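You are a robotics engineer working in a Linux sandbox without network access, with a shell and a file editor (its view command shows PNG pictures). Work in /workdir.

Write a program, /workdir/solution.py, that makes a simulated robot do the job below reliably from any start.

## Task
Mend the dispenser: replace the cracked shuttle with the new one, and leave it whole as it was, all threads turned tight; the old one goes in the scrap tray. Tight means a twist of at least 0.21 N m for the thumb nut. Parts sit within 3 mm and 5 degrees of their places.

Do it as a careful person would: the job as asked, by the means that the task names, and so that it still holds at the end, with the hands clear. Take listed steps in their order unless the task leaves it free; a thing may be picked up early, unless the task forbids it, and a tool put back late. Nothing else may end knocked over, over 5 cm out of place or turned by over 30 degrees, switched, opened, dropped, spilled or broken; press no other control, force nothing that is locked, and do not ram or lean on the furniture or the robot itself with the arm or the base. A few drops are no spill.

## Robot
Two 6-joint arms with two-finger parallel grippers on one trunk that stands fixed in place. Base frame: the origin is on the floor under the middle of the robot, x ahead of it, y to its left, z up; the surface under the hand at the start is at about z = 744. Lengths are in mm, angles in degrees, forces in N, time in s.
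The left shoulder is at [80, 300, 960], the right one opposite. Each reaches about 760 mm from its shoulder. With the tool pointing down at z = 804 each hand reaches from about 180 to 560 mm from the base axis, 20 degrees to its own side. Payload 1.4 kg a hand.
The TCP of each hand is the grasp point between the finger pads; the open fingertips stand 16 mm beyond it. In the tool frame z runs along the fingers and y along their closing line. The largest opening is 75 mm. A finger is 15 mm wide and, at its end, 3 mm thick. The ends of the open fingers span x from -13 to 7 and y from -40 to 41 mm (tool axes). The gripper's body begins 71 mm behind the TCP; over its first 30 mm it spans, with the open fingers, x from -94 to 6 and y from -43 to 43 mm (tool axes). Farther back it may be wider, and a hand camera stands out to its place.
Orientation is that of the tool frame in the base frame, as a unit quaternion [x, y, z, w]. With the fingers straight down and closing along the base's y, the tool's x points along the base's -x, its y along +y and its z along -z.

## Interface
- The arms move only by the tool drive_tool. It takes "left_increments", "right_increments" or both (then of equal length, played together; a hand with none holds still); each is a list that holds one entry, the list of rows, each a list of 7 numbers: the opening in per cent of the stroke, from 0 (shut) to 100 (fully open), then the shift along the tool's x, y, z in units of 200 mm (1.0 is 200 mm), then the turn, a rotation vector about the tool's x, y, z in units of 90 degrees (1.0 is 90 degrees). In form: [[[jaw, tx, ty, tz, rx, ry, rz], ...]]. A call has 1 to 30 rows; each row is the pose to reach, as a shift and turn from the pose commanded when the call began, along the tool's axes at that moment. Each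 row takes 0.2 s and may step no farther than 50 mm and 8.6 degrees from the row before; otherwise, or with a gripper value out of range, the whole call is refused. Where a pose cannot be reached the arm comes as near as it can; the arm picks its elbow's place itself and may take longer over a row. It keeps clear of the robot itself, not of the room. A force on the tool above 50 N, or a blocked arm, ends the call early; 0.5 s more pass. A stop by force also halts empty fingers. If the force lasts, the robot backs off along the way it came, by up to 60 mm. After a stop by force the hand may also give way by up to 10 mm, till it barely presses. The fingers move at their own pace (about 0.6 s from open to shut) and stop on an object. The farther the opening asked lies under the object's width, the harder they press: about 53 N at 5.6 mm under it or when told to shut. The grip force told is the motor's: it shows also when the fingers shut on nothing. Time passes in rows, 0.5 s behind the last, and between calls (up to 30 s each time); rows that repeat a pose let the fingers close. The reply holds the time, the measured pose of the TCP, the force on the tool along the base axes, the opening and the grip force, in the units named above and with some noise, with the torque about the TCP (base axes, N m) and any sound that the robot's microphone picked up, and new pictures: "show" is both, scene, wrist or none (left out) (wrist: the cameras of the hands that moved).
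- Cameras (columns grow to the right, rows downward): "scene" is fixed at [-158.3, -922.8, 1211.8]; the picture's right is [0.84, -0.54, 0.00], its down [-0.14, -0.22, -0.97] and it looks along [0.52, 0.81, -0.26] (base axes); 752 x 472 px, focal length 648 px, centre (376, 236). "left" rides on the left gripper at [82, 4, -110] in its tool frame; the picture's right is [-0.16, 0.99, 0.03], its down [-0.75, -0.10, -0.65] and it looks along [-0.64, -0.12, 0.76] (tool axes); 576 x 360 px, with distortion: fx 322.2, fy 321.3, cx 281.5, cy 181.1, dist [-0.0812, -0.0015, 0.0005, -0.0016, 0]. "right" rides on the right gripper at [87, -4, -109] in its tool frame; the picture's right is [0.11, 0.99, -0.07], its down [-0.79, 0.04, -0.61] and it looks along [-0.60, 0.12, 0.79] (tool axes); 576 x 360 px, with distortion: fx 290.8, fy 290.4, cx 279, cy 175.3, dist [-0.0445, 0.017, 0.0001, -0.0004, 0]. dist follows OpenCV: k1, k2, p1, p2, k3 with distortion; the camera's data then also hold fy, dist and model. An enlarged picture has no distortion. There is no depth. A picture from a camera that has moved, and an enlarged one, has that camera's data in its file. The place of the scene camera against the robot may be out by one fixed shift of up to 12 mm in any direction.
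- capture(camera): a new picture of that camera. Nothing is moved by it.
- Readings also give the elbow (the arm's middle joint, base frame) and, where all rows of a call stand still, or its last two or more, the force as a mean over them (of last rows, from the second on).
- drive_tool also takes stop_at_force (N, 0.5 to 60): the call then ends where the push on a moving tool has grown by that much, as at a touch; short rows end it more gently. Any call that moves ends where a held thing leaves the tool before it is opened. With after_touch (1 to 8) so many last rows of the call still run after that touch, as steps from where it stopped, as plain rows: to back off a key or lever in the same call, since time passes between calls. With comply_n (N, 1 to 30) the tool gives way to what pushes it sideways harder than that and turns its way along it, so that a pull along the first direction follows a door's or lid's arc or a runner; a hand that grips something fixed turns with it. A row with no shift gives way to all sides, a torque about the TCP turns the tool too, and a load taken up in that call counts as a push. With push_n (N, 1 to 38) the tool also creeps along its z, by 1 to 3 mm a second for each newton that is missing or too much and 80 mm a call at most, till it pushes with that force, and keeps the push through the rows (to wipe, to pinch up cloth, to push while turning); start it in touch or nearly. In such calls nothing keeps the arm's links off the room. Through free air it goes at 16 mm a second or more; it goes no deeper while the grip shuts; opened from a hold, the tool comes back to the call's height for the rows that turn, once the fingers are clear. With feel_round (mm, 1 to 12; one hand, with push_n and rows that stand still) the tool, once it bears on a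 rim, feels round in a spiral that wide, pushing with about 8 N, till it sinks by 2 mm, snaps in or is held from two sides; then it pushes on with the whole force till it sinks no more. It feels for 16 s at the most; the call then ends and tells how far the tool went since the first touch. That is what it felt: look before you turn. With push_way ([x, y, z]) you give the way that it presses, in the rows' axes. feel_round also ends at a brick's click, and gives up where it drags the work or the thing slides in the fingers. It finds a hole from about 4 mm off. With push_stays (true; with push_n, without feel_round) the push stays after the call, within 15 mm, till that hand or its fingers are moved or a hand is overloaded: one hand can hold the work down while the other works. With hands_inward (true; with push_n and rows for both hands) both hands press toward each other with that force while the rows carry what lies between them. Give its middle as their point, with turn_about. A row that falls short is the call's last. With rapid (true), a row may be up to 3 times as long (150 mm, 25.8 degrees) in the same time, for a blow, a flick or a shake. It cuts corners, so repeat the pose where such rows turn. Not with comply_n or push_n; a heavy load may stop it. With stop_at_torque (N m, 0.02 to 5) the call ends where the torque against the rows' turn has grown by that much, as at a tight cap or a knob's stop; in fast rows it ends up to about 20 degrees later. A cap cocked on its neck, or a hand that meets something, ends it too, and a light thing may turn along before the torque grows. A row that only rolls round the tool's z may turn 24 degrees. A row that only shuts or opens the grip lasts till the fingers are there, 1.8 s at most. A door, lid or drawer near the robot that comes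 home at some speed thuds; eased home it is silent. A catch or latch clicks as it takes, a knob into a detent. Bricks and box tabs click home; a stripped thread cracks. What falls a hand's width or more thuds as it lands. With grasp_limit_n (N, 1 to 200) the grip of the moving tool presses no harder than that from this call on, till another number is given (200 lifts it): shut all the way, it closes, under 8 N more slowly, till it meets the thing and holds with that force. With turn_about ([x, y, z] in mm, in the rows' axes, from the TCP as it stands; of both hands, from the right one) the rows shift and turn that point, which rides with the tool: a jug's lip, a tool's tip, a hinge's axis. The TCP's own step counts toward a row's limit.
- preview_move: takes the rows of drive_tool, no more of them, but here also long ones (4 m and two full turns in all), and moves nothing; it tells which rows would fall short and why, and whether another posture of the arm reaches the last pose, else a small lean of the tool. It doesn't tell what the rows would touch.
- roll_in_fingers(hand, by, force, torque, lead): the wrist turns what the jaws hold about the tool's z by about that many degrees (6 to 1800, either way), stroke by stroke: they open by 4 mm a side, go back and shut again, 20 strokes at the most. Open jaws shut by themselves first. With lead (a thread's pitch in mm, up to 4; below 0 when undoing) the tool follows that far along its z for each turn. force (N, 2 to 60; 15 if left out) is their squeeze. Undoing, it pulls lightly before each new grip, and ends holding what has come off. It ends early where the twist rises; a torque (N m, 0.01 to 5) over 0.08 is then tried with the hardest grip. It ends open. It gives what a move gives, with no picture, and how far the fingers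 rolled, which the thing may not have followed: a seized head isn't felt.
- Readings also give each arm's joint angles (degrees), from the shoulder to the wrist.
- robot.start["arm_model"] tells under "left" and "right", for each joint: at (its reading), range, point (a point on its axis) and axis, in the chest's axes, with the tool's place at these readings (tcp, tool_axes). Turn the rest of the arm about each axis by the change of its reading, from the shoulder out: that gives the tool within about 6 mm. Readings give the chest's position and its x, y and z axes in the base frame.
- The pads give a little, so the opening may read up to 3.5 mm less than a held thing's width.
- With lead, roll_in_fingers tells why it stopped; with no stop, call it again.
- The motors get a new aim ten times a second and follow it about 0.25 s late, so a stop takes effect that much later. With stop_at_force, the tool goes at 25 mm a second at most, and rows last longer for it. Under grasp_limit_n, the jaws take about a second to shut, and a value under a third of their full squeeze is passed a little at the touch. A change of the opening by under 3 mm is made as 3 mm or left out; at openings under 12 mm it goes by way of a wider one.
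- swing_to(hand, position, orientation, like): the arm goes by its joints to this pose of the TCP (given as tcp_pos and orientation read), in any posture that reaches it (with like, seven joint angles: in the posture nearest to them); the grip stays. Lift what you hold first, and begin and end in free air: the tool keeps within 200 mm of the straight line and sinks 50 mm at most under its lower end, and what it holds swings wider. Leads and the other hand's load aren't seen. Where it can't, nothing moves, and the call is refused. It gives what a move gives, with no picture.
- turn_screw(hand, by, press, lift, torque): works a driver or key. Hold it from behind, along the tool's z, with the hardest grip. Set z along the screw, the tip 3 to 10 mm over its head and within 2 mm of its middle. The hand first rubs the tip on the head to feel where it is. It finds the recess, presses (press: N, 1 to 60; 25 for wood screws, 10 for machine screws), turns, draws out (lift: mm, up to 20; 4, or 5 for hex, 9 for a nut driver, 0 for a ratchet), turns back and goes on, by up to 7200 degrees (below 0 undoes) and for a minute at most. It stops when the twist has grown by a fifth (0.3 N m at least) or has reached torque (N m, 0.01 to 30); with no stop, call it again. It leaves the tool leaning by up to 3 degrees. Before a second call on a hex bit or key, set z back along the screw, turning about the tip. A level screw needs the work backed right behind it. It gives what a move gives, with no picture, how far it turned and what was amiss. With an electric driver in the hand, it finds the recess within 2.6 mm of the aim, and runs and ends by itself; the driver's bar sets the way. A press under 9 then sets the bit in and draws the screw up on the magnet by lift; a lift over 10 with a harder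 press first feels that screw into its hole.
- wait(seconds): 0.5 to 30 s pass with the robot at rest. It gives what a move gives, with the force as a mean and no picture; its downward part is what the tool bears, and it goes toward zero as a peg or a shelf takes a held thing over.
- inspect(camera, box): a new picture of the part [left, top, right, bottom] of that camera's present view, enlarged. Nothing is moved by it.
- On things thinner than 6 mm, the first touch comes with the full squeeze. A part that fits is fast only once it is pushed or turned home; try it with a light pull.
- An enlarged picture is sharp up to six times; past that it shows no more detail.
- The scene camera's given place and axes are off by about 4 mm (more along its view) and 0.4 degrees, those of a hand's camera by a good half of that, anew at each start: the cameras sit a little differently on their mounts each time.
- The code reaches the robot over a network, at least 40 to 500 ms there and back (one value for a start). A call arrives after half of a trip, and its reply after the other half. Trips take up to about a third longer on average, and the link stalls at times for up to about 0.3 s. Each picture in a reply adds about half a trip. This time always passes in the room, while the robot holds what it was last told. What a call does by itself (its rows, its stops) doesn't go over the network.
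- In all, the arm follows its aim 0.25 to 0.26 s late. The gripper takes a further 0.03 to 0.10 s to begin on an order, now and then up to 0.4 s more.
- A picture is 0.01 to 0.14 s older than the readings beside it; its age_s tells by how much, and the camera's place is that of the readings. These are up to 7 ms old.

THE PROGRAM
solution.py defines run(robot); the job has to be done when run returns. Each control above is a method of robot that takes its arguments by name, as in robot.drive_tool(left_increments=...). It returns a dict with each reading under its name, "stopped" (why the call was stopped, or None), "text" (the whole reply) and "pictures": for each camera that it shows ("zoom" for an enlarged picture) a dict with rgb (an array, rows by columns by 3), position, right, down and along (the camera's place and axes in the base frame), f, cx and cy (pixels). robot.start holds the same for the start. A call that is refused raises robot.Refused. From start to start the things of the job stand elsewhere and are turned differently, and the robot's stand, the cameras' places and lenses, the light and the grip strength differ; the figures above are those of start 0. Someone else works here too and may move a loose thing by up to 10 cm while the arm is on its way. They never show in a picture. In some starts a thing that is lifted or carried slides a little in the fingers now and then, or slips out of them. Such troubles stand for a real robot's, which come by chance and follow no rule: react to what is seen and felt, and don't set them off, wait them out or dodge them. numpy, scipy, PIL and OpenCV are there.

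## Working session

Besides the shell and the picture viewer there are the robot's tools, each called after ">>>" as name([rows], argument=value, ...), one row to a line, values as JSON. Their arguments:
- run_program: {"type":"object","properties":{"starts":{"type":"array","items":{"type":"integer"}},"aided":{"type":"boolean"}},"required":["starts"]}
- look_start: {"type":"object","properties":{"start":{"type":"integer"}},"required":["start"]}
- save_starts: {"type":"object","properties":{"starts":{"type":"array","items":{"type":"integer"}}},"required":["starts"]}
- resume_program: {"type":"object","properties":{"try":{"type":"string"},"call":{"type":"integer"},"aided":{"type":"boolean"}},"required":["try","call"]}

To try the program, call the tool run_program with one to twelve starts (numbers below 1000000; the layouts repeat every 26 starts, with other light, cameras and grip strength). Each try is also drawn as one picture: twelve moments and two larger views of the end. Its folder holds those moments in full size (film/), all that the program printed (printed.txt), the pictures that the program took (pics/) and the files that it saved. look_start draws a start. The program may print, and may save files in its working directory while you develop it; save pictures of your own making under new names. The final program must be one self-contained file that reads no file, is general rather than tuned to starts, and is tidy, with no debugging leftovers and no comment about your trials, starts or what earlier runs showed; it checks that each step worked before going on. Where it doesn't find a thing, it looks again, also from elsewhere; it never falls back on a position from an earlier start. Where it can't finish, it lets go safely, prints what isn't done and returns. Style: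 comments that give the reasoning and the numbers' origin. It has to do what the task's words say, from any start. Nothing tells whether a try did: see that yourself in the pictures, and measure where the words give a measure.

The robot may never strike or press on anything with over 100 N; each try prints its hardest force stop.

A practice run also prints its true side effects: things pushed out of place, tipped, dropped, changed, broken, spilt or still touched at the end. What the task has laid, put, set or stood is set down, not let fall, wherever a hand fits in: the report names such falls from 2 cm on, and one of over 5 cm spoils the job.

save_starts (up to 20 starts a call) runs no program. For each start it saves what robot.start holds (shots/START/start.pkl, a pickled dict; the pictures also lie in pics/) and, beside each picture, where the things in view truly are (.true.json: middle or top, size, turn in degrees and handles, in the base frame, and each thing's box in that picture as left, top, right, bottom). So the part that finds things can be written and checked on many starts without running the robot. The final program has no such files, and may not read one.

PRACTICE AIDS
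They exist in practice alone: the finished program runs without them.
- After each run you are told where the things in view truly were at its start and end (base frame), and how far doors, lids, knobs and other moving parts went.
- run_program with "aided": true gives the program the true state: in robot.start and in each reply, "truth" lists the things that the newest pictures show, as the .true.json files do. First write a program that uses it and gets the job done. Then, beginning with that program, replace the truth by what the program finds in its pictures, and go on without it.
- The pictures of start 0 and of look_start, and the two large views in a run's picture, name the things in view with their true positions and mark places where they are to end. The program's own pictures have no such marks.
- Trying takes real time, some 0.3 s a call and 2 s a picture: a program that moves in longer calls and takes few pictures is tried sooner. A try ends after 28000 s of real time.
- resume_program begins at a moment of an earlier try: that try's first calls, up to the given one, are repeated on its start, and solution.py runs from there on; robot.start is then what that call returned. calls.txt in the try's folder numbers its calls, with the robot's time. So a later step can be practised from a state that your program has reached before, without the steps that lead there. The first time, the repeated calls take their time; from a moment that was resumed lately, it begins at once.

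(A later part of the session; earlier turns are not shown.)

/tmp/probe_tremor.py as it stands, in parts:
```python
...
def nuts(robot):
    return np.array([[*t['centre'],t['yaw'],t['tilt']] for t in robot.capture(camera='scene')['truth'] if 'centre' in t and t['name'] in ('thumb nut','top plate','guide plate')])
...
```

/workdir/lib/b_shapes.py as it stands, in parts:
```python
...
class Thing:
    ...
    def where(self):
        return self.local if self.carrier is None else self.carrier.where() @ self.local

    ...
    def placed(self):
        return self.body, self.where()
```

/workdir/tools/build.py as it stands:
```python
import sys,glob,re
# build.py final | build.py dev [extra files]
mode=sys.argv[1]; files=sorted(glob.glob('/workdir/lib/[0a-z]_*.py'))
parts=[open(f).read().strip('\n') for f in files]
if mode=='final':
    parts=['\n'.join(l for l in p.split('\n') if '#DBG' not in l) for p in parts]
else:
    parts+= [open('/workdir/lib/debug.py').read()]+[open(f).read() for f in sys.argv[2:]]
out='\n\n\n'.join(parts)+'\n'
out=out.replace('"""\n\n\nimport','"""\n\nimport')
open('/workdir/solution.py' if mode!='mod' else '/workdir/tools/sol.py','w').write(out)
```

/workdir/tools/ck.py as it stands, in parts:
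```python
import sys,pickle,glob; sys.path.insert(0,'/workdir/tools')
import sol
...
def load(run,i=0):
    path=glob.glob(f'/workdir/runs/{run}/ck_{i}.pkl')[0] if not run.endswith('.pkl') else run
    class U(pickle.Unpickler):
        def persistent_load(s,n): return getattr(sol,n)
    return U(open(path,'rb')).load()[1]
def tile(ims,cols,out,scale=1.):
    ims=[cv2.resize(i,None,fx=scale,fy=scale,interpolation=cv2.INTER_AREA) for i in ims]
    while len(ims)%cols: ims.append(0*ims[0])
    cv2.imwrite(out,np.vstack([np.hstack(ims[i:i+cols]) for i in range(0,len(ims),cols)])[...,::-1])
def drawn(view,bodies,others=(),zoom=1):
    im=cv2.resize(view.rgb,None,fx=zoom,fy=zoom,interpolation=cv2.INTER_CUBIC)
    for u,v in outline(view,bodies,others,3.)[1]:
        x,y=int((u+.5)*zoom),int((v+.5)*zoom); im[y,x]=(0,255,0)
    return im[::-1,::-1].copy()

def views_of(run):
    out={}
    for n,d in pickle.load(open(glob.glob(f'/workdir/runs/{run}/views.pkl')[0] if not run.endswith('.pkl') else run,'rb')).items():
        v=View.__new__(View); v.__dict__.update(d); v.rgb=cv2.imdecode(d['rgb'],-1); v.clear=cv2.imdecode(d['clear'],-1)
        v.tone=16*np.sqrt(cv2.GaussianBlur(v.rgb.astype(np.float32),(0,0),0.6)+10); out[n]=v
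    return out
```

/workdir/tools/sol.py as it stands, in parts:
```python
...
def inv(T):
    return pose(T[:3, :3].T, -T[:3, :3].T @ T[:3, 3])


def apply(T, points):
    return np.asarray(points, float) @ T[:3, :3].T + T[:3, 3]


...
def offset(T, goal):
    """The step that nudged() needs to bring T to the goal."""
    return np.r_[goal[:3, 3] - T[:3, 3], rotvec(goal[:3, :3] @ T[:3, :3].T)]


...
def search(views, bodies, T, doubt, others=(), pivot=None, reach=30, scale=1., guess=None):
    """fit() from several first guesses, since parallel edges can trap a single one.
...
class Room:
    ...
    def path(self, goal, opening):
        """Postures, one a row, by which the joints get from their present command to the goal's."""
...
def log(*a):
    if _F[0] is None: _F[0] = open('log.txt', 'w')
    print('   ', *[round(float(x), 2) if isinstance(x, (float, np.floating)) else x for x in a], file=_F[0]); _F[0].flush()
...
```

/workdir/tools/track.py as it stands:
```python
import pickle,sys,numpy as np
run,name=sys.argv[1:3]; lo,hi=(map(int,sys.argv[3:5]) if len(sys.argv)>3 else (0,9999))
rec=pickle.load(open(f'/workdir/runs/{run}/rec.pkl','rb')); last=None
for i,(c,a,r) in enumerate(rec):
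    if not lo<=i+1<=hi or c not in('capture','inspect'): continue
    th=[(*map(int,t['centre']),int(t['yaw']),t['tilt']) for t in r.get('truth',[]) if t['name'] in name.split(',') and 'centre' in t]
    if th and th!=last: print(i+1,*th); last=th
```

```bash
cd /workdir && cat lib/e_room.py; sed -n 75,155p lib/a_geometry.py
```

```text
# ---------------------------------------------------------------------------
# Keeping clear of things
# ---------------------------------------------------------------------------

# The robot's beam, with the mast and the two shoulders on it, as the scene camera shows them.
STAND = Body([Prism(rect(-140, 160, -440, 440), 795, 860), Prism(disc(40, -40), 860, 1600)]
             + [Prism(disc(52, 80, y), 860, 1020) for y in (-300, 300)])


class Room:
    """What an arm has to keep clear of: the things, the table, the stand, and the other arm unless it is alone."""

    def __init__(self, scene, arm, besides, alone):
        self.scene, self.arm, other = scene, arm, scene.other(arm)
        self.other = None if alone else other.balls(other.angles(), other.width())
        things = [t for t in scene.things if t.known() and t not in besides]
        self.load = np.vstack([np.zeros((0, 3))] + [apply(t.local, t.body.dots) for t in things if t.carrier is arm])
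        placed = [(STAND, np.eye(4))] + [t.placed() for t in things if t.carrier is not arm]
        blocks = [(inv(T), block) for body, T in placed for block in body.blocks()]
        self.into = np.array([T for T, _ in blocks])
        low, high = (np.array([end(block, 0) for _, block in blocks]) for end in (np.min, np.max))
        # A round block is a line with a radius, any other is a box.
        self.radius = np.array([(len(block) == 64) * np.ptp(block[:, 0]) / 2 for _, block in blocks])[:, None]
        self.middle, self.half = (high + low) / 2, (high - low) / 2 - self.radius * [1, 1, 0]

    def gaps(self, points, blocks=None):
        """Each point's distance from the nearest block, or from the nearest of the first so many."""
        local = points @ self.into[:, :3, :3].transpose(0, 2, 1) + (self.into[:, :3, 3] - self.middle)[:, None]
        out = np.abs(local) - self.half[:, None]
        flat = np.linalg.norm(np.maximum(out[..., :2], 0), axis=2) + np.minimum(out[..., :2].max(2), 0) - self.radius
        inside = np.minimum(np.maximum(flat, out[..., 2]), 0)
        return (np.hypot(np.maximum(flat, 0), np.maximum(out[..., 2], 0)) + inside)[:blocks].min(0)

    def clearances(self, q, opening, working=False):
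        """The smallest gap around the arm and its load, and what the robot's own guard leaves to spare.

        At work, fingers and load may come close to things.
        """
        points, radii = self.arm.balls(q, opening)
        if len(self.load):
            points = np.vstack([apply(self.arm.pose_at(q), self.load), points])
            radii = np.r_[np.zeros(len(self.load)), radii]
        gaps, heights = self.gaps(points) - radii, points[:, 2] - radii - self.scene.table
        if working:
            near = len(self.load) + 2 * len(FINGER_BALLS)
            gaps[:near] *= 2
            heights[:near] += 50
        if self.other:
            gaps = np.minimum(gaps, (cdist(points, self.other[0]) - self.other[1]).min(1) - radii)
        # The robot won't let a camera come near its beam, and it judges that by the readings alone.
        read = apply(self.arm.linkage.tool(q) @ self.arm.mount, [CAMERA_BALL[:3]])
        return np.array([min(gaps.min(), heights.min()), 2 * (self.gaps(read, 1)[0] - CAMERA_BALL[3] - 8)])

    def merit(self, poses, opening):
        """How well the arm can work at all these poses: 1 or more with ease, 0 or less not at all."""
        merit = 1.5
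        for q in map(self.arm.angles_for, poses):
            merit = min(merit, self.arm.linkage.slack(q) / 10)
            if merit <= 0:
                break
            merit = min(merit, self.clearances(q, opening, True).min() / 20)
        return merit

    def risk(self, postures):
        """A rough chance that a way goes wrong although it is free.

        What slips out of the fingers tumbles if it falls far, and is lost if it falls past the table's edge.
        What stands at the back of the table has not been measured, so the hand had better stay in front of it.
        """
        scene, tools = self.scene, np.array([self.arm.linkage.tool(q + self.arm.offsets) for q in postures])
        hand = np.minimum(*(on_map(scene.back_room, tools @ point) for point in ([0, 0, 0, 1], [-80, 0, -70, 1])))
        bad = 0.2 + 3 * np.clip(1 - hand / 50, 0, 1)
        if len(self.load):
            middles = tools @ np.r_[self.load.mean(0), 1]
            excess = np.maximum(middles[:, 2] - scene.table - 60, 0)
            bad += np.minimum(excess / 150, 1) + np.clip(1 - on_map(scene.table_room, middles) / (40 + excess / 3), 0, 1.5)
        return 1e-4 * bad[1:] @ np.linalg.norm(np.diff(tools[:, :3] * [60, 60, 60, 1], axis=0), axis=(1, 2))

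    def path(self, goal, opening):
        """Postures, one a row, by which the joints get from their present command to the goal's."""
        linkage, dice = self.arm.linkage, np.random.default_rng(0)
        first, last = ends = [linkage.angles(self.arm.commanded), self.arm.pressing(goal)]
        tools = [linkage.tool(q)[:3, 3] for q in ends]
        at_ends = np.array([self.clearances(q, opening) - 2 for q in ends])

        def between(stops, step, turn):
            postures = []
            for a, b in zip(stops, stops[1:]):
                poses = [linkage.tool(a + (b - a) * t) for t in np.linspace(0, 1, 5)]
                ways = np.array([offset(S, T) for S, T in zip(poses, poses[1:])]) / np.repeat([step, turn], 3)
                count = max(1, math.ceil(4 * np.linalg.norm(ways.reshape(-1, 3), axis=1).max()))
                postures += [a + (b - a) * k / count for k in range(1, count + 1)]
            return postures

        def detour(q, back, aside, up):
            moved = linkage.angles(shift(*about(2, q[0]) @ [-back, aside, up]) @ linkage.tool(q))
            return np.clip(moved, linkage.limits[:, 0] + [8, 8, 25, 8, 8, 8], linkage.limits[:, 1] - 8)

        def routes():
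            """Straight; then up and back at either end; then the best so far, bent at random."""
            yield ends
            for up, down, back in sorted(itertools.product((0, 40, 90, 160), (0, 40, 90, 160), (15, 70)), key=sum):
                yield [first, detour(first, back, 0, up), detour(last, back, 0, down), last]
            for _ in range(400 if len(self.load) else 120):
                size, line = dice.uniform(0.1, 1), between(best or ends, 30., 12.)
                places = np.sort(dice.uniform(0, 1, 3)) if best else (0, dice.uniform(), 0.999)
                way = dice.normal(0, 60 * size, 3) if best else dice.uniform([0, -40, 0], [80, 40, 160])
                yield [first] + [detour(line[int(t * len(line))] + size * dice.normal(0, [4, 2, 2, 10, 10, 10]), *way)
                                 for t in places] + [last]

        def tightness(q):
            """0 with all the room that is wanted, 1 or more with too little.

            The joints trail their command by up to some 15 mm, hence 25 mm; less will do only near a tight end.
            """
            far = cdist(tools, [linkage.tool(q)[:3, 3]])
            wanted, least = np.minimum((at_ends + far / 4).min(0), 25), np.minimum((at_ends + far / 10).min(0), 6) - 1
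            return max(((wanted - self.clearances(q, opening)) / (wanted - least)).max(), 0)

        best, best_cost = None, math.inf
        for stops in routes():
            postures, worst = between(stops, 15., 6.), 0.
            risk = self.risk([first] + postures)
            for q in dice.permutation(postures):
                worst = max(worst, tightness(q))
                if worst >= 1 or risk + 0.3 * worst ** 2 >= best_cost:
                    break
            else:
                best, best_cost = stops, risk + 0.3 * worst ** 2
                kept = worst, risk  #DBG
                if best_cost < 0.005 + 0.0004 * len(postures):  # little more than its length alone costs
                    break
        if best is None:
            raise Trouble(f"the {self.arm.side} arm has no free way")
        log('path', len(best), 1 - kept[0], at_ends.ravel(), 100 * kept[1], len(self.load))  #DBG
        return between(best, 30., 12.)


def wrap(angle):
    return (angle + 180) % 360 - 180


def bearing(v):
    return math.degrees(math.atan2(v[1], v[0]))


def lean(T):
    """Angle of the z axis from upright."""
    return math.degrees(math.acos(np.clip(T[2, 2], -1, 1)))


def hand_axes(heading, tilt):
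    """Tool axes with a level closing line, the fingers tilted from straight down toward the heading."""
    return about(2, heading) @ about(1, 180 - tilt)


# ---------------------------------------------------------------------------
# Kinematics
# ---------------------------------------------------------------------------

class Linkage:
    """Closed-form kinematics of an arm, with the lengths and ranges of robot.start["arm_model"].

    The six angles are: azimuth, three pitches (each 0 when straight on), wrist yaw, roll.
    """

    def __init__(self, start, side):
        model = start["arm_model"][side]
        point, axis = np.array(model["point"]), np.array(model["axis"])
        wrist = point[5] + axis[5] * ((point[6] - point[5]) @ axis[5])
        self.root = np.r_[point[0, :2], point[1, 2] + start["chest position"][2]]
        self.crank = norm((point[1] - point[0])[:2])
        self.lengths = [norm(point[3] - point[1]), norm(point[4] - point[3]), norm(wrist - point[4])]
        self.hand = np.array(model["tool_axes"]) @ (model["tcp"] - wrist) * [1, 0, 1]
        # The forearm is cranked, so the elbow's and the wrist's readings differ from the plain bends.
        upper, fore = point[3] - point[1], point[4] - point[3]
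        cranked = model["at"][3] - math.degrees(math.acos(upper @ fore / norm(upper) / norm(fore)))
        span = np.array(model["range"])
        turn = np.abs(span[0]).min()
        self.limits = np.array([[-turn, turn], span[1], [0, span[3, 1] - cranked],
                                span[4] + cranked, span[5] - 90, span[6]])

    def frames(self, q):
        """Poses of shoulder, elbow, wrist pitch joint, wrist point and tool."""
        R = about(2, q[0])
        p = self.root + self.crank * R[:, 0]
        chain = []
        for angle, length in zip(q[1:4], self.lengths):
            R = R @ about(1, angle)
            chain.append(pose(R, p))
            p = p + length * R[:, 2]
        chain.append(pose(R, p))
        R = R @ about(0, q[4]) @ about(2, q[5])
        return chain + [pose(R, p + R @ self.hand)]

    def tool(self, q):
        return self.frames(q)[-1]

    def angles(self, T):
        """Joint angles for a tool pose. Beyond reach the elbow's comes out below zero."""
        upper, fore, link = self.lengths
        w = T[:3, 3] - T[:3, :3] @ self.hand - self.root
        azimuth = bearing(w)
        R = about(2, -azimuth) @ T[:3, :3]
        pitch = math.atan2(R[0, 2], R[2, 2]) % (2 * math.pi)
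        out = math.hypot(w[0], w[1]) - self.crank - link * math.sin(pitch)
        up = w[2] - link * math.cos(pitch)
        c = (out ** 2 + up ** 2 - upper ** 2 - fore ** 2) / (2 * upper * fore)
        elbow = math.acos(max(c, -1)) if c < 1 else -math.sqrt(2 * (c - 1))
        shoulder = math.atan2(out, up) - math.atan2(fore * math.sin(elbow), upper + fore * math.cos(elbow))
        return np.r_[azimuth, np.degrees([shoulder, elbow, pitch - shoulder - elbow,
                                          math.asin(np.clip(-R[1, 2], -1, 1)), math.atan2(R[1, 0], R[1, 1])])]

    def slack(self, q):
        """Degrees left to the nearest end. A nearly straight elbow counts as near an end."""
        room = np.minimum(q - self.limits[:, 0], self.limits[:, 1] - q)
        return min(room.min(), (q[2] - 12) / 2)
```

```bash
cd /workdir && cat tools/ck.py | head -40; cat > /tmp/a.py <<'E'
import sys; sys.path.insert(0,'/workdir/tools')
from ck import *
rec=pickle.load(open('/workdir/runs/034_start158/rec.pkl','rb'))
for i in (293,294,297,298,354,356,357,358):
    c,a,r=rec[i-1][:3]
    print(i,c,r.get('left_joint angles'),r['text'][:300].replace('\n',' | '))
E
python3 /tmp/a.py; sed -n 586,640p runs/034_start158/log.txt | cut -c1-150 | grep -v "^    #.*cap\|ins left"
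```

```text
import sys,pickle,glob; sys.path.insert(0,'/workdir/tools')
import sol
from sol import *
sol.log=lambda *a: print('   ', *[round(float(x), 2) if isinstance(x, (float, np.floating)) else x for x in a]) if VERB[0] else None
VERB=[True]
def load(run,i=0):
    path=glob.glob(f'/workdir/runs/{run}/ck_{i}.pkl')[0] if not run.endswith('.pkl') else run
    class U(pickle.Unpickler):
        def persistent_load(s,n): return getattr(sol,n)
    return U(open(path,'rb')).load()[1]
def tile(ims,cols,out,scale=1.):
    ims=[cv2.resize(i,None,fx=scale,fy=scale,interpolation=cv2.INTER_AREA) for i in ims]
    while len(ims)%cols: ims.append(0*ims[0])
    cv2.imwrite(out,np.vstack([np.hstack(ims[i:i+cols]) for i in range(0,len(ims),cols)])[...,::-1])
def drawn(view,bodies,others=(),zoom=1):
    im=cv2.resize(view.rgb,None,fx=zoom,fy=zoom,interpolation=cv2.INTER_CUBIC)
    for u,v in outline(view,bodies,others,3.)[1]:
        x,y=int((u+.5)*zoom),int((v+.5)*zoom); im[y,x]=(0,255,0)
    return im[::-1,::-1].copy()

def views_of(run):
    out={}
    for n,d in pickle.load(open(glob.glob(f'/workdir/runs/{run}/views.pkl')[0] if not run.endswith('.pkl') else run,'rb')).items():
        v=View.__new__(View); v.__dict__.update(d); v.rgb=cv2.imdecode(d['rgb'],-1); v.clear=cv2.imdecode(d['clear'],-1)
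        v.tone=16*np.sqrt(cv2.GaussianBlur(v.rgb.astype(np.float32),(0,0),0.6)+10); out[n]=v
    return out
293 drive_tool [7.4, 50.8, 0.0, 48.3, 65.6, 61.5, -53.8] time_s: 748.2 | left_tcp_pos: [563.1, 186.4, 911.5] | left_orientation: [0.517, 0.81, -0.174, 0.214] | left_ft_force: [-9.5, 0.9, 0.0] | left_ft_torque: [-0.1, 0.1, 0.09] | left_gripper_width: 21.7 | left_grip_force: 58.1 | left_joint angles: [7.4, 50.8, 0.0, 48.3, 65.6, 61.5, -53.8] | left_elbow: [283.0, 270.9, 11
294 drive_tool [7.4, 51.0, 0.0, 48.4, 65.3, 61.7, -53.7] time_s: 752.6 | left_tcp_pos: [563.6, 186.3, 909.6] | left_orientation: [0.516, 0.811, -0.172, 0.214] | left_ft_force: [-9.1, 0.2, 0.4] | left_ft_torque: [-0.17, 0.28, 0.11] | left_gripper_width: 21.3 | left_grip_force: 58.5 | left_joint angles: [7.4, 51.0, 0.0, 48.4, 65.3, 61.7, -53.7] | left_elbow: [283.0, 271.2,
297 drive_tool [8.4, 47.5, 0.0, 55.7, 60.2, 63.7, -47.1] time_s: 758.1 | left_tcp_pos: [554.0, 182.3, 904.3] | left_orientation: [0.478, 0.837, -0.166, 0.207] | left_ft_force: [-14.1, -0.7, -2.1] | left_ft_torque: [0.0, -0.07, 0.02] | left_gripper_width: 0.0 | left_grip_force: 40.1 | left_joint angles: [8.4, 47.5, 0.0, 55.7, 60.2, 63.7, -47.1] | left_elbow: [271.8, 269.0
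298 drive_tool [9.0, 47.2, 0.0, 55.5, 63.9, 61.8, -46.4] time_s: 759.5 | left_tcp_pos: [537.0, 173.0, 907.7] | left_orientation: [0.473, 0.839, -0.193, 0.184] | left_ft_force: [-4.4, -0.9, 0.7] | left_ft_torque: [-0.03, -0.13, -0.01] | left_gripper_width: 39.5 | left_grip_force: 0.0 | left_joint angles: [9.0, 47.2, 0.0, 55.5, 63.9, 61.8, -46.4] | left_elbow: [270.9, 265.
354 drive_tool [21.5, 57.4, 0.0, 31.9, 80.9, 127.8, 68.3] time_s: 917.8 | left_tcp_pos: [559.9, 178.0, 935.7] | left_orientation: [-0.399, 0.854, 0.171, 0.286] | left_ft_force: [-12.0, 4.8, -3.2] | left_ft_torque: [-0.02, -0.14, 0.05] | left_gripper_width: 40.7 | left_grip_force: 0.1 | left_joint angles: [21.5, 57.4, 0.0, 31.9, 80.9, 127.8, 68.3] | left_elbow: [284.9, 211
356 drive_tool [21.7, 53.0, 0.0, 41.8, 75.1, 128.6, 68.3] time_s: 919.6 | left_tcp_pos: [555.2, 180.2, 929.0] | left_orientation: [-0.398, 0.852, 0.174, 0.291] | left_ft_force: [12.2, -6.0, 2.6] | left_ft_torque: [-0.04, 0.07, -0.01] | left_gripper_width: 40.7 | left_grip_force: 0.0 | left_joint angles: [21.7, 53.0, 0.0, 41.8, 75.1, 128.6, 68.3] | left_elbow: [275.0, 215.
357 drive_tool [21.8, 52.0, 0.0, 48.4, 69.5, 128.9, 68.4] time_s: 922.0 | left_tcp_pos: [554.9, 180.1, 909.1] | left_orientation: [-0.399, 0.851, 0.175, 0.293] | left_ft_force: [1.2, -0.2, 0.6] | left_ft_torque: [-0.05, 0.07, -0.02] | left_gripper_width: 40.7 | left_grip_force: 0.1 | left_joint angles: [21.8, 52.0, 0.0, 48.4, 69.5, 128.9, 68.4] | left_elbow: [272.2, 215.0
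358 drive_tool [22.3, 51.7, 0.0, 48.4, 68.9, 128.3, 68.3] time_s: 923.8 | left_tcp_pos: [556.0, 173.2, 911.4] | left_orientation: [-0.397, 0.853, 0.165, 0.296] | left_ft_force: [6.7, -4.9, 7.9] | left_ft_torque: [0.01, -0.01, 0.03] | left_gripper_width: 0.0 | left_grip_force: 38.7 | left_joint angles: [22.3, 51.7, 0.0, 48.4, 68.9, 128.3, 68.3] | left_elbow: [270.0, 214.0,
    NUTHAND left 33 -70.14 39.86
    path 4 0.9 [ 17.11 415.7   21.18 557.03] 0.6 0
    #260 drive L 13r rapid=True t660.6 p[555.6,165.2,936.9] F[-10.7,4.1,-4.6] M[-0.02,-0.09,0.02] w36.1 g0.0 
    look left 0.85 res [ 1.37  1.34 -1.55 -0.39  0.63  0.6 ] moved [0.72 0.6 ]
    refine thumb nut 0.94 [-9.31  5.95 -0.03  0.17 -0.04 -0.  ]
    #262 drive L 1r rapid=True t662.3 p[556.1,152.1,930.3] F[-8.7,4.0,-2.8] M[-0.08,0.04,-0.05] w36.1 g0.1 
    #263 drive L 7r rapid=True t664.5 p[557.1,151.2,910.8] F[-4.5,1.9,-1.6] M[-0.01,-0.03,0.01] w36.1 g0.1 
      glide miss [-3.95  1.93 -5.29  0.69  1.02  0.18]
    #264 drive L 6r rapid=True t666.7 p[554.8,152.8,907.1] F[-11.2,5.5,-2.6] M[-0.03,-0.1,0.02] w36.1 g0.1 
      glide miss [-1.74  0.23 -1.35  0.28  0.35 -0.01]
    look left 0.85 res [-0.78  0.2   0.51 -0.3   0.14  0.68] moved [0.95 0.68]
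    refine thumb nut 0.87 [-0.07  0.8  -0.01  0.09 -0.03 -0.  ]
    #266 drive L 6r rapid=True t669.3 p[556.1,153.0,902.5] F[5.8,-3.1,1.6] M[0.0,0.07,-0.03] w36.1 g0.2 
      glide miss [-1.56  0.72 -1.65  0.03  0.41 -0.01]
    #267 drive L 1r rapid=True t670.6 p[556.0,153.1,902.2] F[-0.53,0.59,-0.13] M[0.01,-0.01,-0.01] w21.7 g58.4 
    #268 drive L 7r rapid=True t672.8 p[556.7,151.6,916.1] F[-5.2,2.3,-1.4] M[-0.01,0.03,-0.01] w21.7 g58.1 
      glide miss [-0.81  1.56  0.98  0.17  0.11  0.08]
    #269 drive L 6r rapid=True t674.8 p[556.0,153.5,918.6] F[0.1,-0.4,-0.1] M[0.0,0.0,-0.03] w21.7 g58.1 
      glide miss [-0.23 -0.41 -1.55  0.16  0.11  0.08]
    #270 drive L 9r rapid=True t677.5 p[565.2,182.7,914.4] F[0.9,0.0,0.7] M[0.02,0.01,0.04] w21.7 g57.7 
      glide miss [ 0.14 -1.18  2.51 -0.05 -0.33 -0.09]
    #271 drive L 6r rapid=True t679.5 p[566.0,180.9,918.7] F[-5.3,2.5,-2.4] M[-0.02,-0.01,0.01] w21.7 g58.4 
      glide miss [-0.59  0.71 -1.94  0.15  0.08  0.11]
    #272 drive L 7r rapid=True t681.8 p[564.6,181.9,917.0] F[-3.2,0.5,-1.1] M[-0.01,0.04,-0.01] w21.7 g57.9 
      glide miss [ 0.79 -0.37 -0.2   0.07 -0.05  0.06]
    look left 0.83 res [ 0.01  1.04 -0.86 -0.3   0.94  0.45] moved [1.07 0.45]
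    refine thumb nut 0.93 [ 0.14  0.69  1.26 -0.08  0.   -0.  ]
    #275 drive L 6r rapid=True t685.2 p[565.0,181.5,914.9] F[-2.7,1.2,-1.1] M[0.0,-0.03,-0.01] w21.7 g57.6 
      glide miss [ 0.45 -0.56  0.79  0.06 -0.03  0.1 ]
    #276 drive L 6r rapid=True t687.2 p[564.5,181.1,915.4] F[-5.6,2.1,-1.9] M[-0.02,0.0,-0.01] w21.7 g57.5 
      glide miss [ 0.92 -0.15  0.39  0.05 -0.29 -0.02]
    #277 drive L 7r rapid=True t689.5 p[565.6,181.2,917.8] F[8.3,-3.3,2.3] M[-0.03,0.09,0.06] w21.7 g57.5 
      glide miss [-0.13 -0.22 -2.23  0.12  0.35  0.01]
    #278 drive L 8r rapid=True t691.9 p[566.3,180.6,915.1] F[4.0,-1.6,2.0] M[0.02,0.08,0.02] w21.7 g58.1 
      glide miss [-0.81  0.43  0.6   0.    0.06 -0.14]
    #279 drive L 10r rapid=True t694.8 p[566.1,181.2,907.0] F[-3.1,1.1,-2.0] M[0.04,-0.06,0.02] w21.7 g58.0 
      glide miss [-0.51 -0.23  1.71 -0.14  0.03 -0.07]
    PECK 0 [-0.51 -0.23  1.71]
    #280 drive L 11r rapid=True t698.2 p[565.2,184.8,912.5] F[2.9,-0.3,0.4] M[-0.21,0.45,0.08] w22.0 g57.7 
      twist 0.07
    #281 drive L 16r rapid=True t702.6 p[565.0,183.9,910.9] F[-0.5,-0.6,0.0] M[-0.08,0.45,0.11] w21.7 g57.7 
      twist 0.11
    #282 drive L 16r rapid=True t707.1 p[564.6,185.6,912.4] F[1.8,-1.4,0.4] M[-0.17,0.43,0.09] w21.7 g57.5 
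      twist 0.09
    #283 drive L 16r rapid=True t711.5 p[564.3,184.7,911.1] F[-9.4,-0.6,-1.3] M[-0.22,0.0,0.06] w21.7 g58.0 
      twist 0.11
    #284 drive L 16r rapid=True t715.9 p[565.1,184.6,912.1] F[-1.3,-0.7,0.0] M[-0.2,0.47,0.12] w22.0 g58.4 
      twist 0.13
    #285 drive L 16r rapid=True t720.3 p[564.5,185.8,909.7] F[-11.5,0.9,-0.5] M[-0.17,0.07,0.11] w21.7 g57.6 
      twist 0.17
    #286 drive L 16r rapid=True t724.8 p[565.0,185.0,910.7] F[-10.7,0.6,0.1] M[-0.2,0.09,0.09] w21.7 g58.7 
```

```bash
cd /workdir && cat tools/show.py; sed -n 866,892p runs/034_start158/log.txt | cut -c1-150; sed -n 905,921p runs/034_start158/log.txt | cut -c1-150; python3 tools/track.py 034_start158 "dispenser base" 250 460 | head -40
```

```text
import sys; sys.path.insert(0,'/workdir/tools')
import pickle,cv2,numpy as np
run=sys.argv[1]; V=pickle.load(open(f'/workdir/runs/{run}/views.pkl','rb')); ims=[]
for n in map(int,sys.argv[4:]):
    im=cv2.resize(cv2.imdecode(V[n]['rgb'],-1),(576,360))[::-1,::-1,::-1].copy(); cv2.putText(im,str(n),(5,20),0,.7,(0,255,0),2); ims.append(im)
cols,scale=int(sys.argv[2]),float(sys.argv[3])
while len(ims)%cols: ims.append(0*ims[0])
cv2.imwrite('/tmp/v.png',cv2.resize(np.vstack([np.hstack(ims[i:i+cols]) for i in range(0,len(ims),cols)]),None,fx=scale,fy=scale,interpolation=cv2.INTER_AREA))
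    look left 0.9 res [-4.22 -0.44 -0.85  0.04 -0.   -0.14] moved [4.17 0.14]
    refine thumb nut 0.94 [-0.03 -0.02 -0.48  0.06  0.02  0.  ]
    RISE -0.59
    #397 drive L 1r rapid=True t1007.0 p[507.6,117.5,930.7] F[-8.4,2.4,-1.6] M[0.03,-0.05,0.08] w39.5 g0.0 
    #398 drive L 8r rapid=True t1009.4 p[507.5,116.7,904.3] F[5.0,-1.3,-0.3] M[0.0,0.04,-0.05] w39.5 g0.1 
      glide miss [ 0.29  0.71 -0.78 -0.08  0.37  0.29]
    #399 drive L 13r rapid=True t1013.0 p[506.3,116.1,903.5] F[-3.2,1.8,4.7] M[0.01,-0.06,-0.16] w21.7 g58.0 
      twist -0.17
    WRING True -30 0.1
    #400 drive L 2r rapid=True t1014.5 p[506.3,116.5,902.9] F[0.4,0.7,1.0] M[0.0,0.04,0.01] w39.5 g0.0 
    #401 drive L 2r rapid=True t1015.8 p[506.0,116.8,927.0] F[-4.4,3.1,-2.5] M[0.0,-0.08,0.01] w39.5 g0.1 
    path 4 0.85 [ 20.54 493.09  20.1  597.67] 0.51 0
    #402 drive L 12r rapid=True t1019.0 p[562.9,177.6,933.4] F[-9.7,3.6,-3.1] M[-0.03,-0.08,0.01] w39.5 g0.1 
    #403 cap left
    look left 0.86 res [ 4.82 -1.88 -6.16 -0.8   1.06 -0.51] moved [4.1  0.51]
    refine thumb nut 0.94 [-0.   -0.18 -0.07  0.23 -0.02 -0.  ]
    RISE 0.44
    #404 drive L 1r rapid=True t1020.5 p[556.1,183.4,931.2] F[10.7,-4.6,3.7] M[-0.03,0.11,-0.03] w39.5 g0.0 
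    #405 drive L 8r rapid=True t1023.0 p[555.8,182.4,907.6] F[0.0,0.1,-0.5] M[-0.01,-0.03,-0.02] w39.5 g0.0 
      glide miss [ 0.03 -0.68  1.99 -0.04  0.07  0.09]
    #406 drive L 4r rapid=True t1025.0 p[556.1,177.5,912.3] F[5.5,-3.1,7.9] M[-0.04,-0.07,0.0] w0.0 g44.2 
    TROUBLE tightening the nuts the fingers have missed the thumb nut
    #407 drive L 2r rapid=True t1026.5 p[554.7,177.4,909.8] F[2.0,-1.0,0.4] M[0.03,0.01,-0.02] w39.9 g0.0 
    #408 drive L 2r rapid=True t1027.7 p[553.9,177.0,942.5] F[-4.8,2.3,-2.2] M[-0.01,-0.08,0.04] w39.9 g0.1 
    NUTHAND left 33 -75.28 44.72
    NUTHAND left 25 -94.77 40.23
    path 4 0.92 [ 20.51 579.12  19.84 513.14] 0.3 0
    WRING True 10.52 0.1
    #416 drive L 2r rapid=True t1039.7 p[503.9,114.9,905.7] F[0.2,-0.2,-0.5] M[0.01,0.01,-0.04] w40.7 g0.0 
    #417 drive L 3r rapid=True t1041.1 p[503.8,115.0,933.1] F[-3.0,2.6,-1.5] M[-0.03,-0.03,0.0] w40.7 g0.1 
    path 4 0.87 [ 19.67 498.44  20.13 606.14] 0.46 0
    #418 drive L 10r rapid=True t1044.1 p[561.7,178.9,935.4] F[-6.7,1.9,-1.7] M[-0.06,-0.09,0.04] w40.7 g0.1 
    #419 cap left
    look left 0.89 res [ 1.59  1.26 -8.49 -0.84  1.07  0.  ] moved [7.16 0.39]
    refine thumb nut 0.95 [-0.01 -0.2   0.06  0.27  0.02  0.  ]
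    RISE 0.5
    #420 drive L 1r rapid=True t1045.9 p[554.1,182.6,933.3] F[-7.3,4.0,-2.5] M[-0.1,-0.02,-0.05] w40.7 g0.0 
    #421 drive L 8r rapid=True t1048.3 p[553.9,182.2,914.2] F[-8.3,4.3,-2.2] M[0.0,-0.05,-0.04] w40.7 g0.1 
      glide miss [-0.71  0.4  -1.78  0.07  0.25  0.15]
    #422 drive L 4r rapid=True t1050.1 p[554.7,179.0,914.8] F[-5.1,1.7,4.5] M[-0.02,-0.11,-0.06] w0.0 g39.2 
    TROUBLE tightening the nuts the fingers have missed the thumb nut
    #423 drive L 2r rapid=True t1051.7 p[554.2,178.1,912.5] F[2.5,-1.3,1.7] M[0.02,0.0,-0.02] w39.9 g0.1 
    #424 drive L 2r rapid=True t1053.0 p[553.9,177.5,944.4] F[-10.2,4.0,-2.6] M[-0.04,-0.1,0.03] w39.9 g0.0 
    NUTHAND left 33 -75.0 45.0
259 (535, 145, 823, -128, 0)
295 (535, 146, 823, -128, 0)
301 (536, 147, 823, -128, 0)
331 (535, 147, 823, -128, 0)
338 (535, 147, 823, -129, 0)
347 (533, 147, 823, -129, 0)
355 (533, 147, 823, -130, 0)
362 (533, 148, 823, -130, 0)
410 (534, 150, 823, -130, 0)
419 (533, 150, 823, -130, 0)
```

```bash
cd /workdir && grep -n "calib\|mount" runs/034_start158/log.txt | tail -4 | cut -c1-200; python3 tools/show.py 034_start158 2 1 295 355 403 419; ls runs/034_start158 | head -20
```

```text
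1074:    #504 drive L 24r stop_at_torque=0.1 t1201.5 p[555.1,173.6,901.5] F[-5.0,0.6,-1.2] M[-0.11,-0.03,-0.09] w0.0 g44.4 stopped in row 3 (left hand): the torque grew by the amount asked; the comman
1109:    #522 drive L 14r stop_at_torque=0.33 t1234.4 p[565.3,191.2,896.5] F[-1.5,-0.1,-0.2] M[-0.01,-0.16,0.0] w21.7 g58.2 stopped in row 6 (left hand): the torque grew by the amount asked; the comma
1125:    #531 drive L 14r stop_at_torque=0.33 t1250.0 p[509.1,122.9,904.1] F[-3.5,1.3,0.2] M[0.06,-0.03,-0.18] w21.7 g57.8 stopped in row 6 (left hand): the torque grew by the amount asked; the comman
1141:    #540 drive L 14r stop_at_torque=0.33 t1263.3 p[565.1,191.0,896.8] F[-1.0,0.7,0.4] M[0.09,0.01,-0.06] w21.7 g58.6 stopped in row 3 (left hand): the torque grew by the amount asked; the command
calls.txt
ck_0.pkl
ck_1.pkl
ck_2.pkl
ck_3.pkl
ck_4.pkl
ck_5.pkl
ck_6.pkl
ck_7.pkl
ck_8.pkl
ck_9.pkl
film
film.png
log.txt
o0044_thu.jpg
o0049_thu.jpg
o0056_thu.jpg
o0063_thu.jpg
o0072_thu.jpg
o0082_thu.jpg
```

View /tmp/v.png

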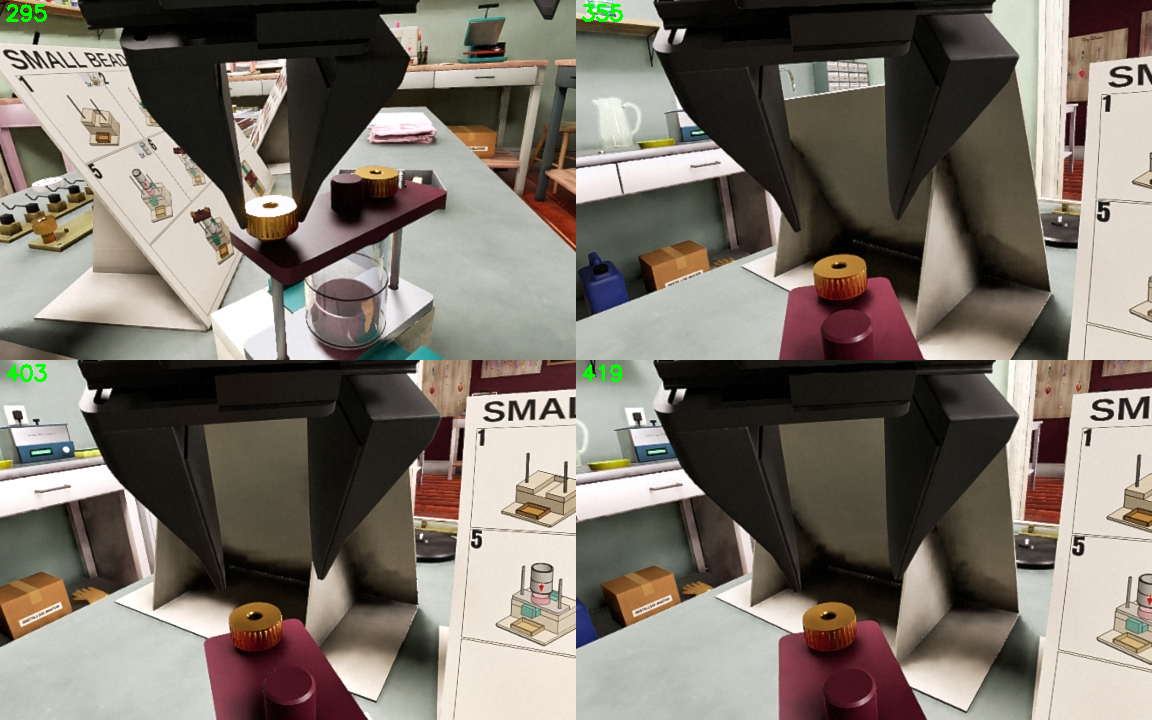

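```bash
cd /workdir && grep -n "calib\|  mount" runs/034_start158/log.txt | tail -3 | cut -c1-200; grep -n " mount" runs/034_start158/log.txt | head; cat > /tmp/a.py <<'E'
import sys; sys.path.insert(0,'/workdir/tools')
from ck import *
V=views_of('034_start158'); j=load('034_start158',7)
ims=[]
for n in (355,419):
    v=V[n]
    fixed=[j.base,j.hopper,j.top]; place=j.base.where()
    bodies=[(t.body,inv(place)@t.where()) for t in fixed]
    tool=v.camera@inv(j.arms[0].mount)
    T,share=search([v],bodies,place,(5,5,5,1,1,2),j.placed(*fixed),tool[:3,3])
    print(n,share,offset(place,T).round(1), 'nut in tool',apply(inv(tool)@T,j.nuts[0].local[:3,3]).round(1))
    ims.append(drawn(v,[(b,T@P) for b,P in bodies]+[(j.nuts[0].body,T@j.nuts[0].local)],zoom=3)[600:1080,450:1200])
tile(ims,2,'/tmp/v.png')
E
python3 tools/build.py mod; python3 /tmp/a.py
```

```text
70:    calib [  -2.54    0.11    0.69   -5.06   -1.07   -1.01   -2.79    1.68   -0.31    1.79    0.77    0.27  551.86  123.68  740.4  -129.41] 928 worst 2.03
75:    calib [  -2.55    0.47    0.4    -5.06   -1.     -0.88   -2.92    1.72   -0.24    1.67    0.77    0.26  552.96  122.73  739.6  -129.53] 928 worst 2.02
80:    calib [  -2.52    0.49    0.43   -5.1    -1.02   -0.77   -2.93    1.76   -0.2     1.61    0.77    0.27  553.17  122.74  739.13 -129.56] 928 worst 2.04
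18:    mount left [ 1.88  3.79 -1.95] 0.89
19:    mount right [-1.4   1.58 -1.68] 0.91
355 0.8571428571428571 [-10.    4.1  -0.    0.    0.   -2.3] nut in tool [24.9  6.3 41.6]
419 0.8961038961038961 [-10.6   5.2  -0.1  -0.   -0.2  -2.1] nut in tool [19.8  9.5 38.2]
```

View /tmp/v.png

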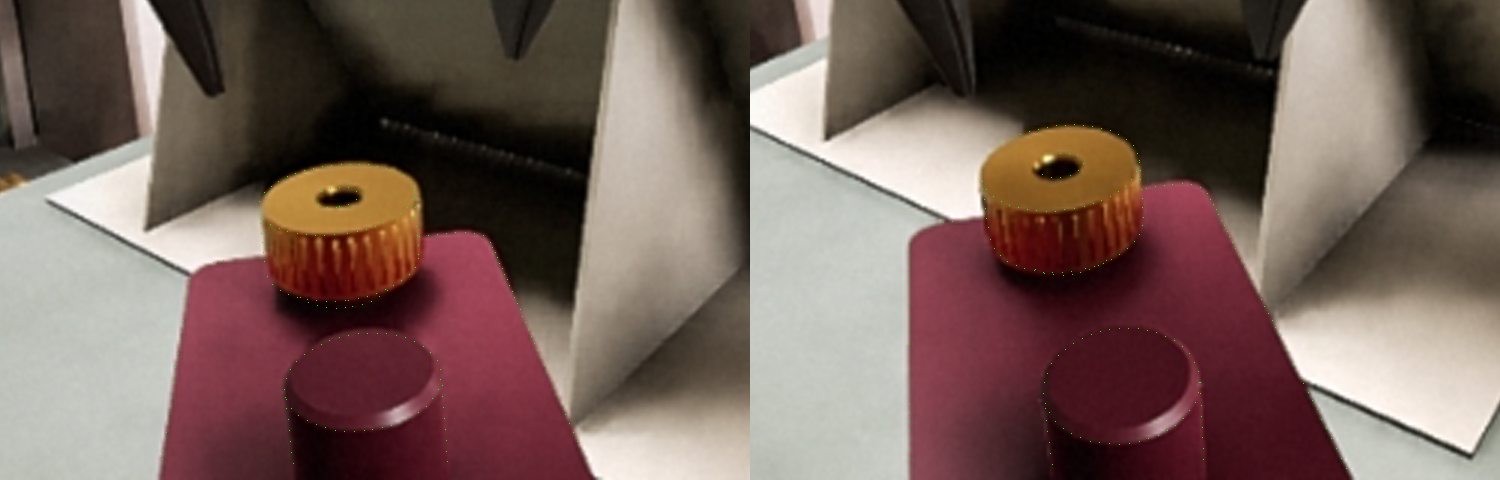

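```bash
cd /workdir && cat > /tmp/a.py <<'E'
import sys,re; sys.path.insert(0,'/workdir/tools')
from ck import *
run=sys.argv[1]
rec=pickle.load(open(f'/workdir/runs/{run}/rec.pkl','rb'))
n=0
for l in open(f'/workdir/runs/{run}/log.txt'):
    m=re.match(r'\s*#(\d+) drive',l)
    if m: n=int(m.group(1))
    if ' look left' in l and n>int(sys.argv[2]):
        r=rec[n-1][2]
        print(n,np.delete(r['left_joint angles'],2).round(),r['left_tcp_pos'],r['left_gripper_width'],r['left_ft_force'],l.split('left')[1].strip())
    if 'TROUBLE' in l: print(l.strip())
E
python3 /tmp/a.py 034_start158 290 | cut -c1-200
```

```text
294 [  7.  51.  48.  65.  62. -54.] [563.6, 186.3, 909.6] 21.3 [-9.1, 0.2, 0.4] 0.88 res [ 3.69  1.34 -2.33 -0.18  0.49  0.45] moved [3.59 0.45]
TROUBLE putting back the first nut the fingers have missed the thumb nut
300 [13. 29. 84. 29. 89. -2.] [557.5, 184.8, 932.6] 39.9 [-9.6, 3.1, -2.0] 0.86 res [-0.21  0.61 -0.01 -0.32  0.16  0.45] moved [0.19 0.45]
310 [ 26.  44.  56.  65. 117.  52.] [522.4, 127.5, 932.2] 36.5 [-11.6, 6.2, -4.1] 0.88 res [-0.86 -1.3   0.3  -0.38 -0.03  0.72] moved [1.99 0.72]
314 [ 25.  44.  61.  59. 116.  51.] [524.7, 129.8, 903.8] 36.5 [1.2, -0.3, 1.9] 0.88 res [-0.69 -0.27 -0.06 -0.28  0.11  0.91] moved [1.16 0.91]
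320 [ 28.  43.  60.  63. 118.  55.] [508.8, 110.5, 918.3] 21.7 [4.0, -2.5, 0.8] 0.91 res [-0.48 -1.07 -0.79 -0.19  0.13  0.71] moved [1.44 0.71]
330 [ 16.  46.  58.  66.  60. -63.] [512.7, 118.2, 909.2] 21.7 [7.1, -1.6, 1.8] 0.9 res [ 0.14 -2.03 -0.47 -0.19  0.1   0.99] moved [1.78 0.99]
337 [ 16.  49.  52.  72.  58. -70.] [510.5, 117.3, 909.7] 21.7 [-6.7, -0.1, 0.2] 0.88 res [ 3.36 -2.94 -0.97  0.03  0.09  1.21] moved [3.46 1.21]
346 [ 29.  50.  42.  82. 120.  72.] [504.4, 110.9, 938.6] 40.7 [-9.8, 6.3, -4.4] 0.9 res [ 0.66 -0.56 -3.26  0.35  0.41  0.  ] moved [4.   2.24]
354 [ 22.  57.  32.  81. 128.  68.] [559.9, 178.0, 935.7] 40.7 [-12.0, 4.8, -3.2] 0.86 res [ 1.44  0.74 -4.04 -0.47  0.91  0.  ] moved [6.71 0.09]
TROUBLE tightening the nuts the fingers have missed the thumb nut
361 [ 26.  51.  39.  86. 114.  72.] [498.2, 115.5, 942.2] 39.9 [1.0, 1.0, 0.0] 0.89 res [ 0.15  0.13 -3.56 -0.08  0.09  0.  ] moved [5.48 0.22]
TROUBLE tightening the nuts the left arm can't reach [574. 153. 931.]
369 [ 26.  52.  37.  85. 112.  66.] [503.2, 113.2, 940.7] 40.7 [5.4, -2.4, 1.0] 0.93 res [ 1.69  0.06 -4.51 -0.15  0.33  0.09] moved [1.11 0.09]
378 [ 19.  53.  38.  75. 118.  55.] [557.0, 176.9, 936.7] 40.7 [-10.9, 3.5, -5.0] 0.98 res [ 2.66 -1.29 -4.81 -0.71  1.36 -0.68] moved [2.14 0.69]
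386 [ 26.  49.  43.  82. 113.  67.] [498.9, 114.3, 941.1] 40.7 [-11.9, 6.2, -4.5] 0.91 res [-0.9  -2.26 -2.55 -0.28  0.15 -0.11] moved [3.01 0.11]
395 [ 21.  39.  63.  58.  83. -15.] [504.2, 117.4, 933.2] 39.5 [11.0, -3.3, 1.5] 0.9 res [-4.22 -0.44 -0.85  0.04 -0.   -0.14] moved [4.17 0.14]
402 [ 18.  57.  32.  78. 117.  55.] [562.9, 177.6, 933.4] 39.5 [-9.7, 3.6, -3.1] 0.86 res [ 4.82 -1.88 -6.16 -0.8   1.06 -0.51] moved [4.1  0.51]
TROUBLE tightening the nuts the fingers have missed the thumb nut
409 [ 26.  49.  43.  82. 114.  67.] [499.7, 115.3, 944.2] 39.9 [2.1, -1.1, 1.7] 0.9 res [-1.35 -1.06 -2.79 -0.17  0.32  0.05] moved [2.34 0.05]
418 [ 19.  61.  22.  85. 119.  61.] [561.7, 178.9, 935.4] 40.7 [-6.7, 1.9, -1.7] 0.89 res [ 1.59  1.26 -8.49 -0.84  1.07  0.  ] moved [7.16 0.39]
TROUBLE tightening the nuts the fingers have missed the thumb nut
425 [ 26.  48.  43.  82. 114.  66.] [497.9, 115.6, 948.0] 39.9 [6.2, -2.8, 3.0] 0.9 res [ 0.75  0.29 -3.06 -0.16  0.42  0.  ] moved [8.74 0.42]
434 [ 21.  39.  62.  59.  82. -18.] [504.8, 117.7, 933.0] 40.3 [1.4, -1.2, 0.2] 0.91 res [-2.17 -2.31  0.3  -0.15 -0.12 -0.64] moved [3.37 0.64]
TROUBLE tightening the nuts the left arm can't reach [577. 154. 931.]
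441 [ 25.  54.  36.  85. 112.  66.] [506.9, 116.8, 935.6] 40.7 [-0.1, 0.6, -1.2] 0.88 res [ 4.63  0.11 -4.61 -0.12  0.47  0.16] moved [3.81 0.16]
450 [ 21.  50.  45.  71. 127.  62.] [558.5, 178.4, 941.7] 40.3 [-0.9, -0.6, 0.9] 0.96 res [ 1.35 -2.82 -2.17 -0.48  1.22 -0.67] moved [3.57 0.68]
458 [ 26.  50.  42.  82. 113.  67.] [502.5, 116.7, 939.0] 40.7 [-9.0, 4.4, -3.7] 0.91 res [ 1.08 -1.52 -2.99 -0.26  0.07 -0.24] moved [2.37 0.24]
467 [ 21.  39.  63.  58.  83. -15.] [504.8, 118.8, 933.2] 40.7 [7.6, -2.2, 1.3] 0.9 res [-3.19 -2.04 -0.6   0.12 -0.16 -0.39] moved [3.43 0.39]
474 [ 21.  53.  40.  73. 126.  62.] [563.7, 181.5, 936.9] 40.7 [6.1, -3.7, 2.6] 0.89 res [ 1.32  0.97 -4.08 -0.6   0.82  0.  ] moved [5.31 0.44]
483 [ 26.  49.  42.  82. 113.  66.] [502.3, 116.4, 941.7] 40.3 [8.6, -4.5, 3.1] 0.92 res [ 0.5   0.02 -4.03 -0.01  0.3   0.  ] moved [5.07 0.4 ]
492 [ 21.  39.  63.  58.  83. -15.] [505.5, 117.2, 933.3] 40.7 [-3.4, -0.1, -1.4] 0.9 res [-3.06 -2.12 -0.58  0.27 -0.31 -0.32] moved [3.03 0.32]
499 [ 21.  54.  39.  73. 126.  62.] [565.9, 180.5, 934.8] 39.9 [-6.5, 3.4, -0.6] 0.86 res [ 3.21 -3.11 -4.13 -0.32  0.9  -0.35] moved [3.8  0.35]
508 [23. 36. 66. 56. 96. 13.] [501.4, 120.3, 939.6] 39.9 [0.6, 0.4, 2.2] 0.88 res [-0.4  -0.45 -0.61  0.26 -0.23 -0.  ] moved [5.1  1.03]
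515 [ 20.  39.  64.  57.  83. -13.] [508.0, 122.9, 926.5] 39.9 [-1.9, 0.7, -1.9] 0.88 res [-0.61 -0.76  1.01  0.18 -0.46 -0.07] moved [0.54 0.08]
517 [14. 32. 79. 33. 98. 11.] [564.2, 187.2, 930.3] 39.9 [-4.1, 1.2, 0.5] 0.9 res [-0.62 -1.97  0.72 -0.26  0.72 -1.25] moved [3.16 1.25]
526 [22. 38. 64. 56. 96. 13.] [509.0, 123.4, 936.8] 40.7 [5.9, -2.4, 3.0] 0.86 res [-1.51 -0.16 -1.92  0.12 -0.12 -0.12] moved [1.25 0.12]
535 [14. 32. 79. 33. 99. 11.] [564.8, 187.7, 932.7] 40.7 [-2.4, 0.3, 0.2] 0.87 res [-0.98 -2.89  0.89 -0.26  0.68 -1.37] moved [4.04 1.38]
```

```bash
cd /workdir && cat > /tmp/a.py <<'E'
import sys,re; sys.path.insert(0,'/workdir/tools')
from ck import *
for d in sorted(glob.glob('/workdir/runs/032*')+glob.glob('/workdir/runs/034*')):
    rec=pickle.load(open(d+'/rec.pkl','rb'))
    n=0; R=[]
    for l in open(d+'/log.txt'):
        m=re.match(r'\s*#(\d+) drive',l)
        if m: n=int(m.group(1))
        m=re.match(r'\s*look (left|right) .* res \[(.*?)\]',l)
        if m:
            r=rec[n-1][2]; s=m.group(1)
            if r[s+'_tcp_pos'][2]>880: R.append([r[s+'_joint angles'][3]]+[float(x) for x in m.group(2).split()])
    R=np.array(R)
    print(d[-12:],' '.join(f'{R[k,3].mean():5.1f}({k.sum():2d})' if k.any() else '    -    ' for lo,hi in ((0,30),(30,40),(40,50),(50,60),(60,75),(75,95),(95,180)) for k in [(R[:,0]>=lo)&(R[:,0]<hi)]))
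E
python3 /tmp/a.py
```

```text
032_start141     -       0.5( 4)   0.2( 5)  -0.3(16)  -0.5(11)  -0.9( 1)     -    
032_start142     -         -         -         -         -      -0.9( 8)  -0.8(30)
032_start143     -      -5.3( 3)  -1.7( 4)  -0.7( 2)  -1.4( 7)  -0.6(20)  -0.5( 2)
032_start144     -         -         -         -      -2.2( 8)  -1.3(11)  -0.2(18)
032_start145     -         -         -         -      -1.7( 9)  -1.3( 9)  -0.7(15)
032_start146     -      -5.0( 3)  -1.9( 3)  -1.7( 1)  -1.0(15)  -0.5(12)     -    
032_start147     -         -         -      -1.9( 5)  -1.4(14)  -0.9(14)     -    
032_start148  -0.1( 3)   0.6( 1)  -0.2( 5)     -      -0.4(11)  -0.3(14)  -0.4( 1)
032_start149     -      -0.6( 6)   0.1( 9)  -0.8( 9)  -0.4(12)  -1.2( 2)     -    
032_start150     -      -0.3( 4)  -0.2(10)   0.3(10)   0.3(11)  -0.5( 2)     -    
032_start151     -         -      -3.6( 2)  -2.1( 4)  -1.3( 5)  -1.1(17)  -0.8( 2)
032_start152     -      -0.2( 7)  -1.2(10)  -1.5(12)  -0.6( 9)     -         -    
034_start154     -       0.3( 4)  -0.2( 8)   0.5( 7)  -0.2(17)  -0.2( 3)     -    
034_start155     -         -         -      -0.7( 4)  -0.5(24)  -0.7( 6)     -    
034_start156     -      -1.0( 5)  -1.6( 3)  -0.7( 2)  -0.8(11)  -0.9(15)     -    
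034_start157     -         -      -2.3( 5)  -1.1( 5)  -0.9(17)  -0.6( 8)     -    
034_start158  -8.5( 1)  -4.5( 8)  -2.4(15)  -0.5(11)  -0.4(10)   0.2( 5)     -    
034_start160     -         -         -      -1.1( 1)  -0.9( 7)  -0.7(23)  -0.5( 3)
034_start166  -4.0( 1)  -2.9( 4)  -1.6(10)  -0.9(12)  -1.0( 9)     -         -    
034_start179     -         -         -         -      -0.5(16)  -0.3(21)  -0.6( 1)
034_start185     -      -0.2( 4)   0.5( 4)   0.7( 7)   0.6(14)   0.5( 6)     -    
034_start191     -         -         -         -      -1.1( 9)  -0.7( 9)  -0.5(21)
034_start194     -         -         -         -         -       0.0( 6)   0.1(36)
034_start197     -         -         -      -1.1( 1)  -1.0( 8)  -0.7(16)  -0.3(18)
```

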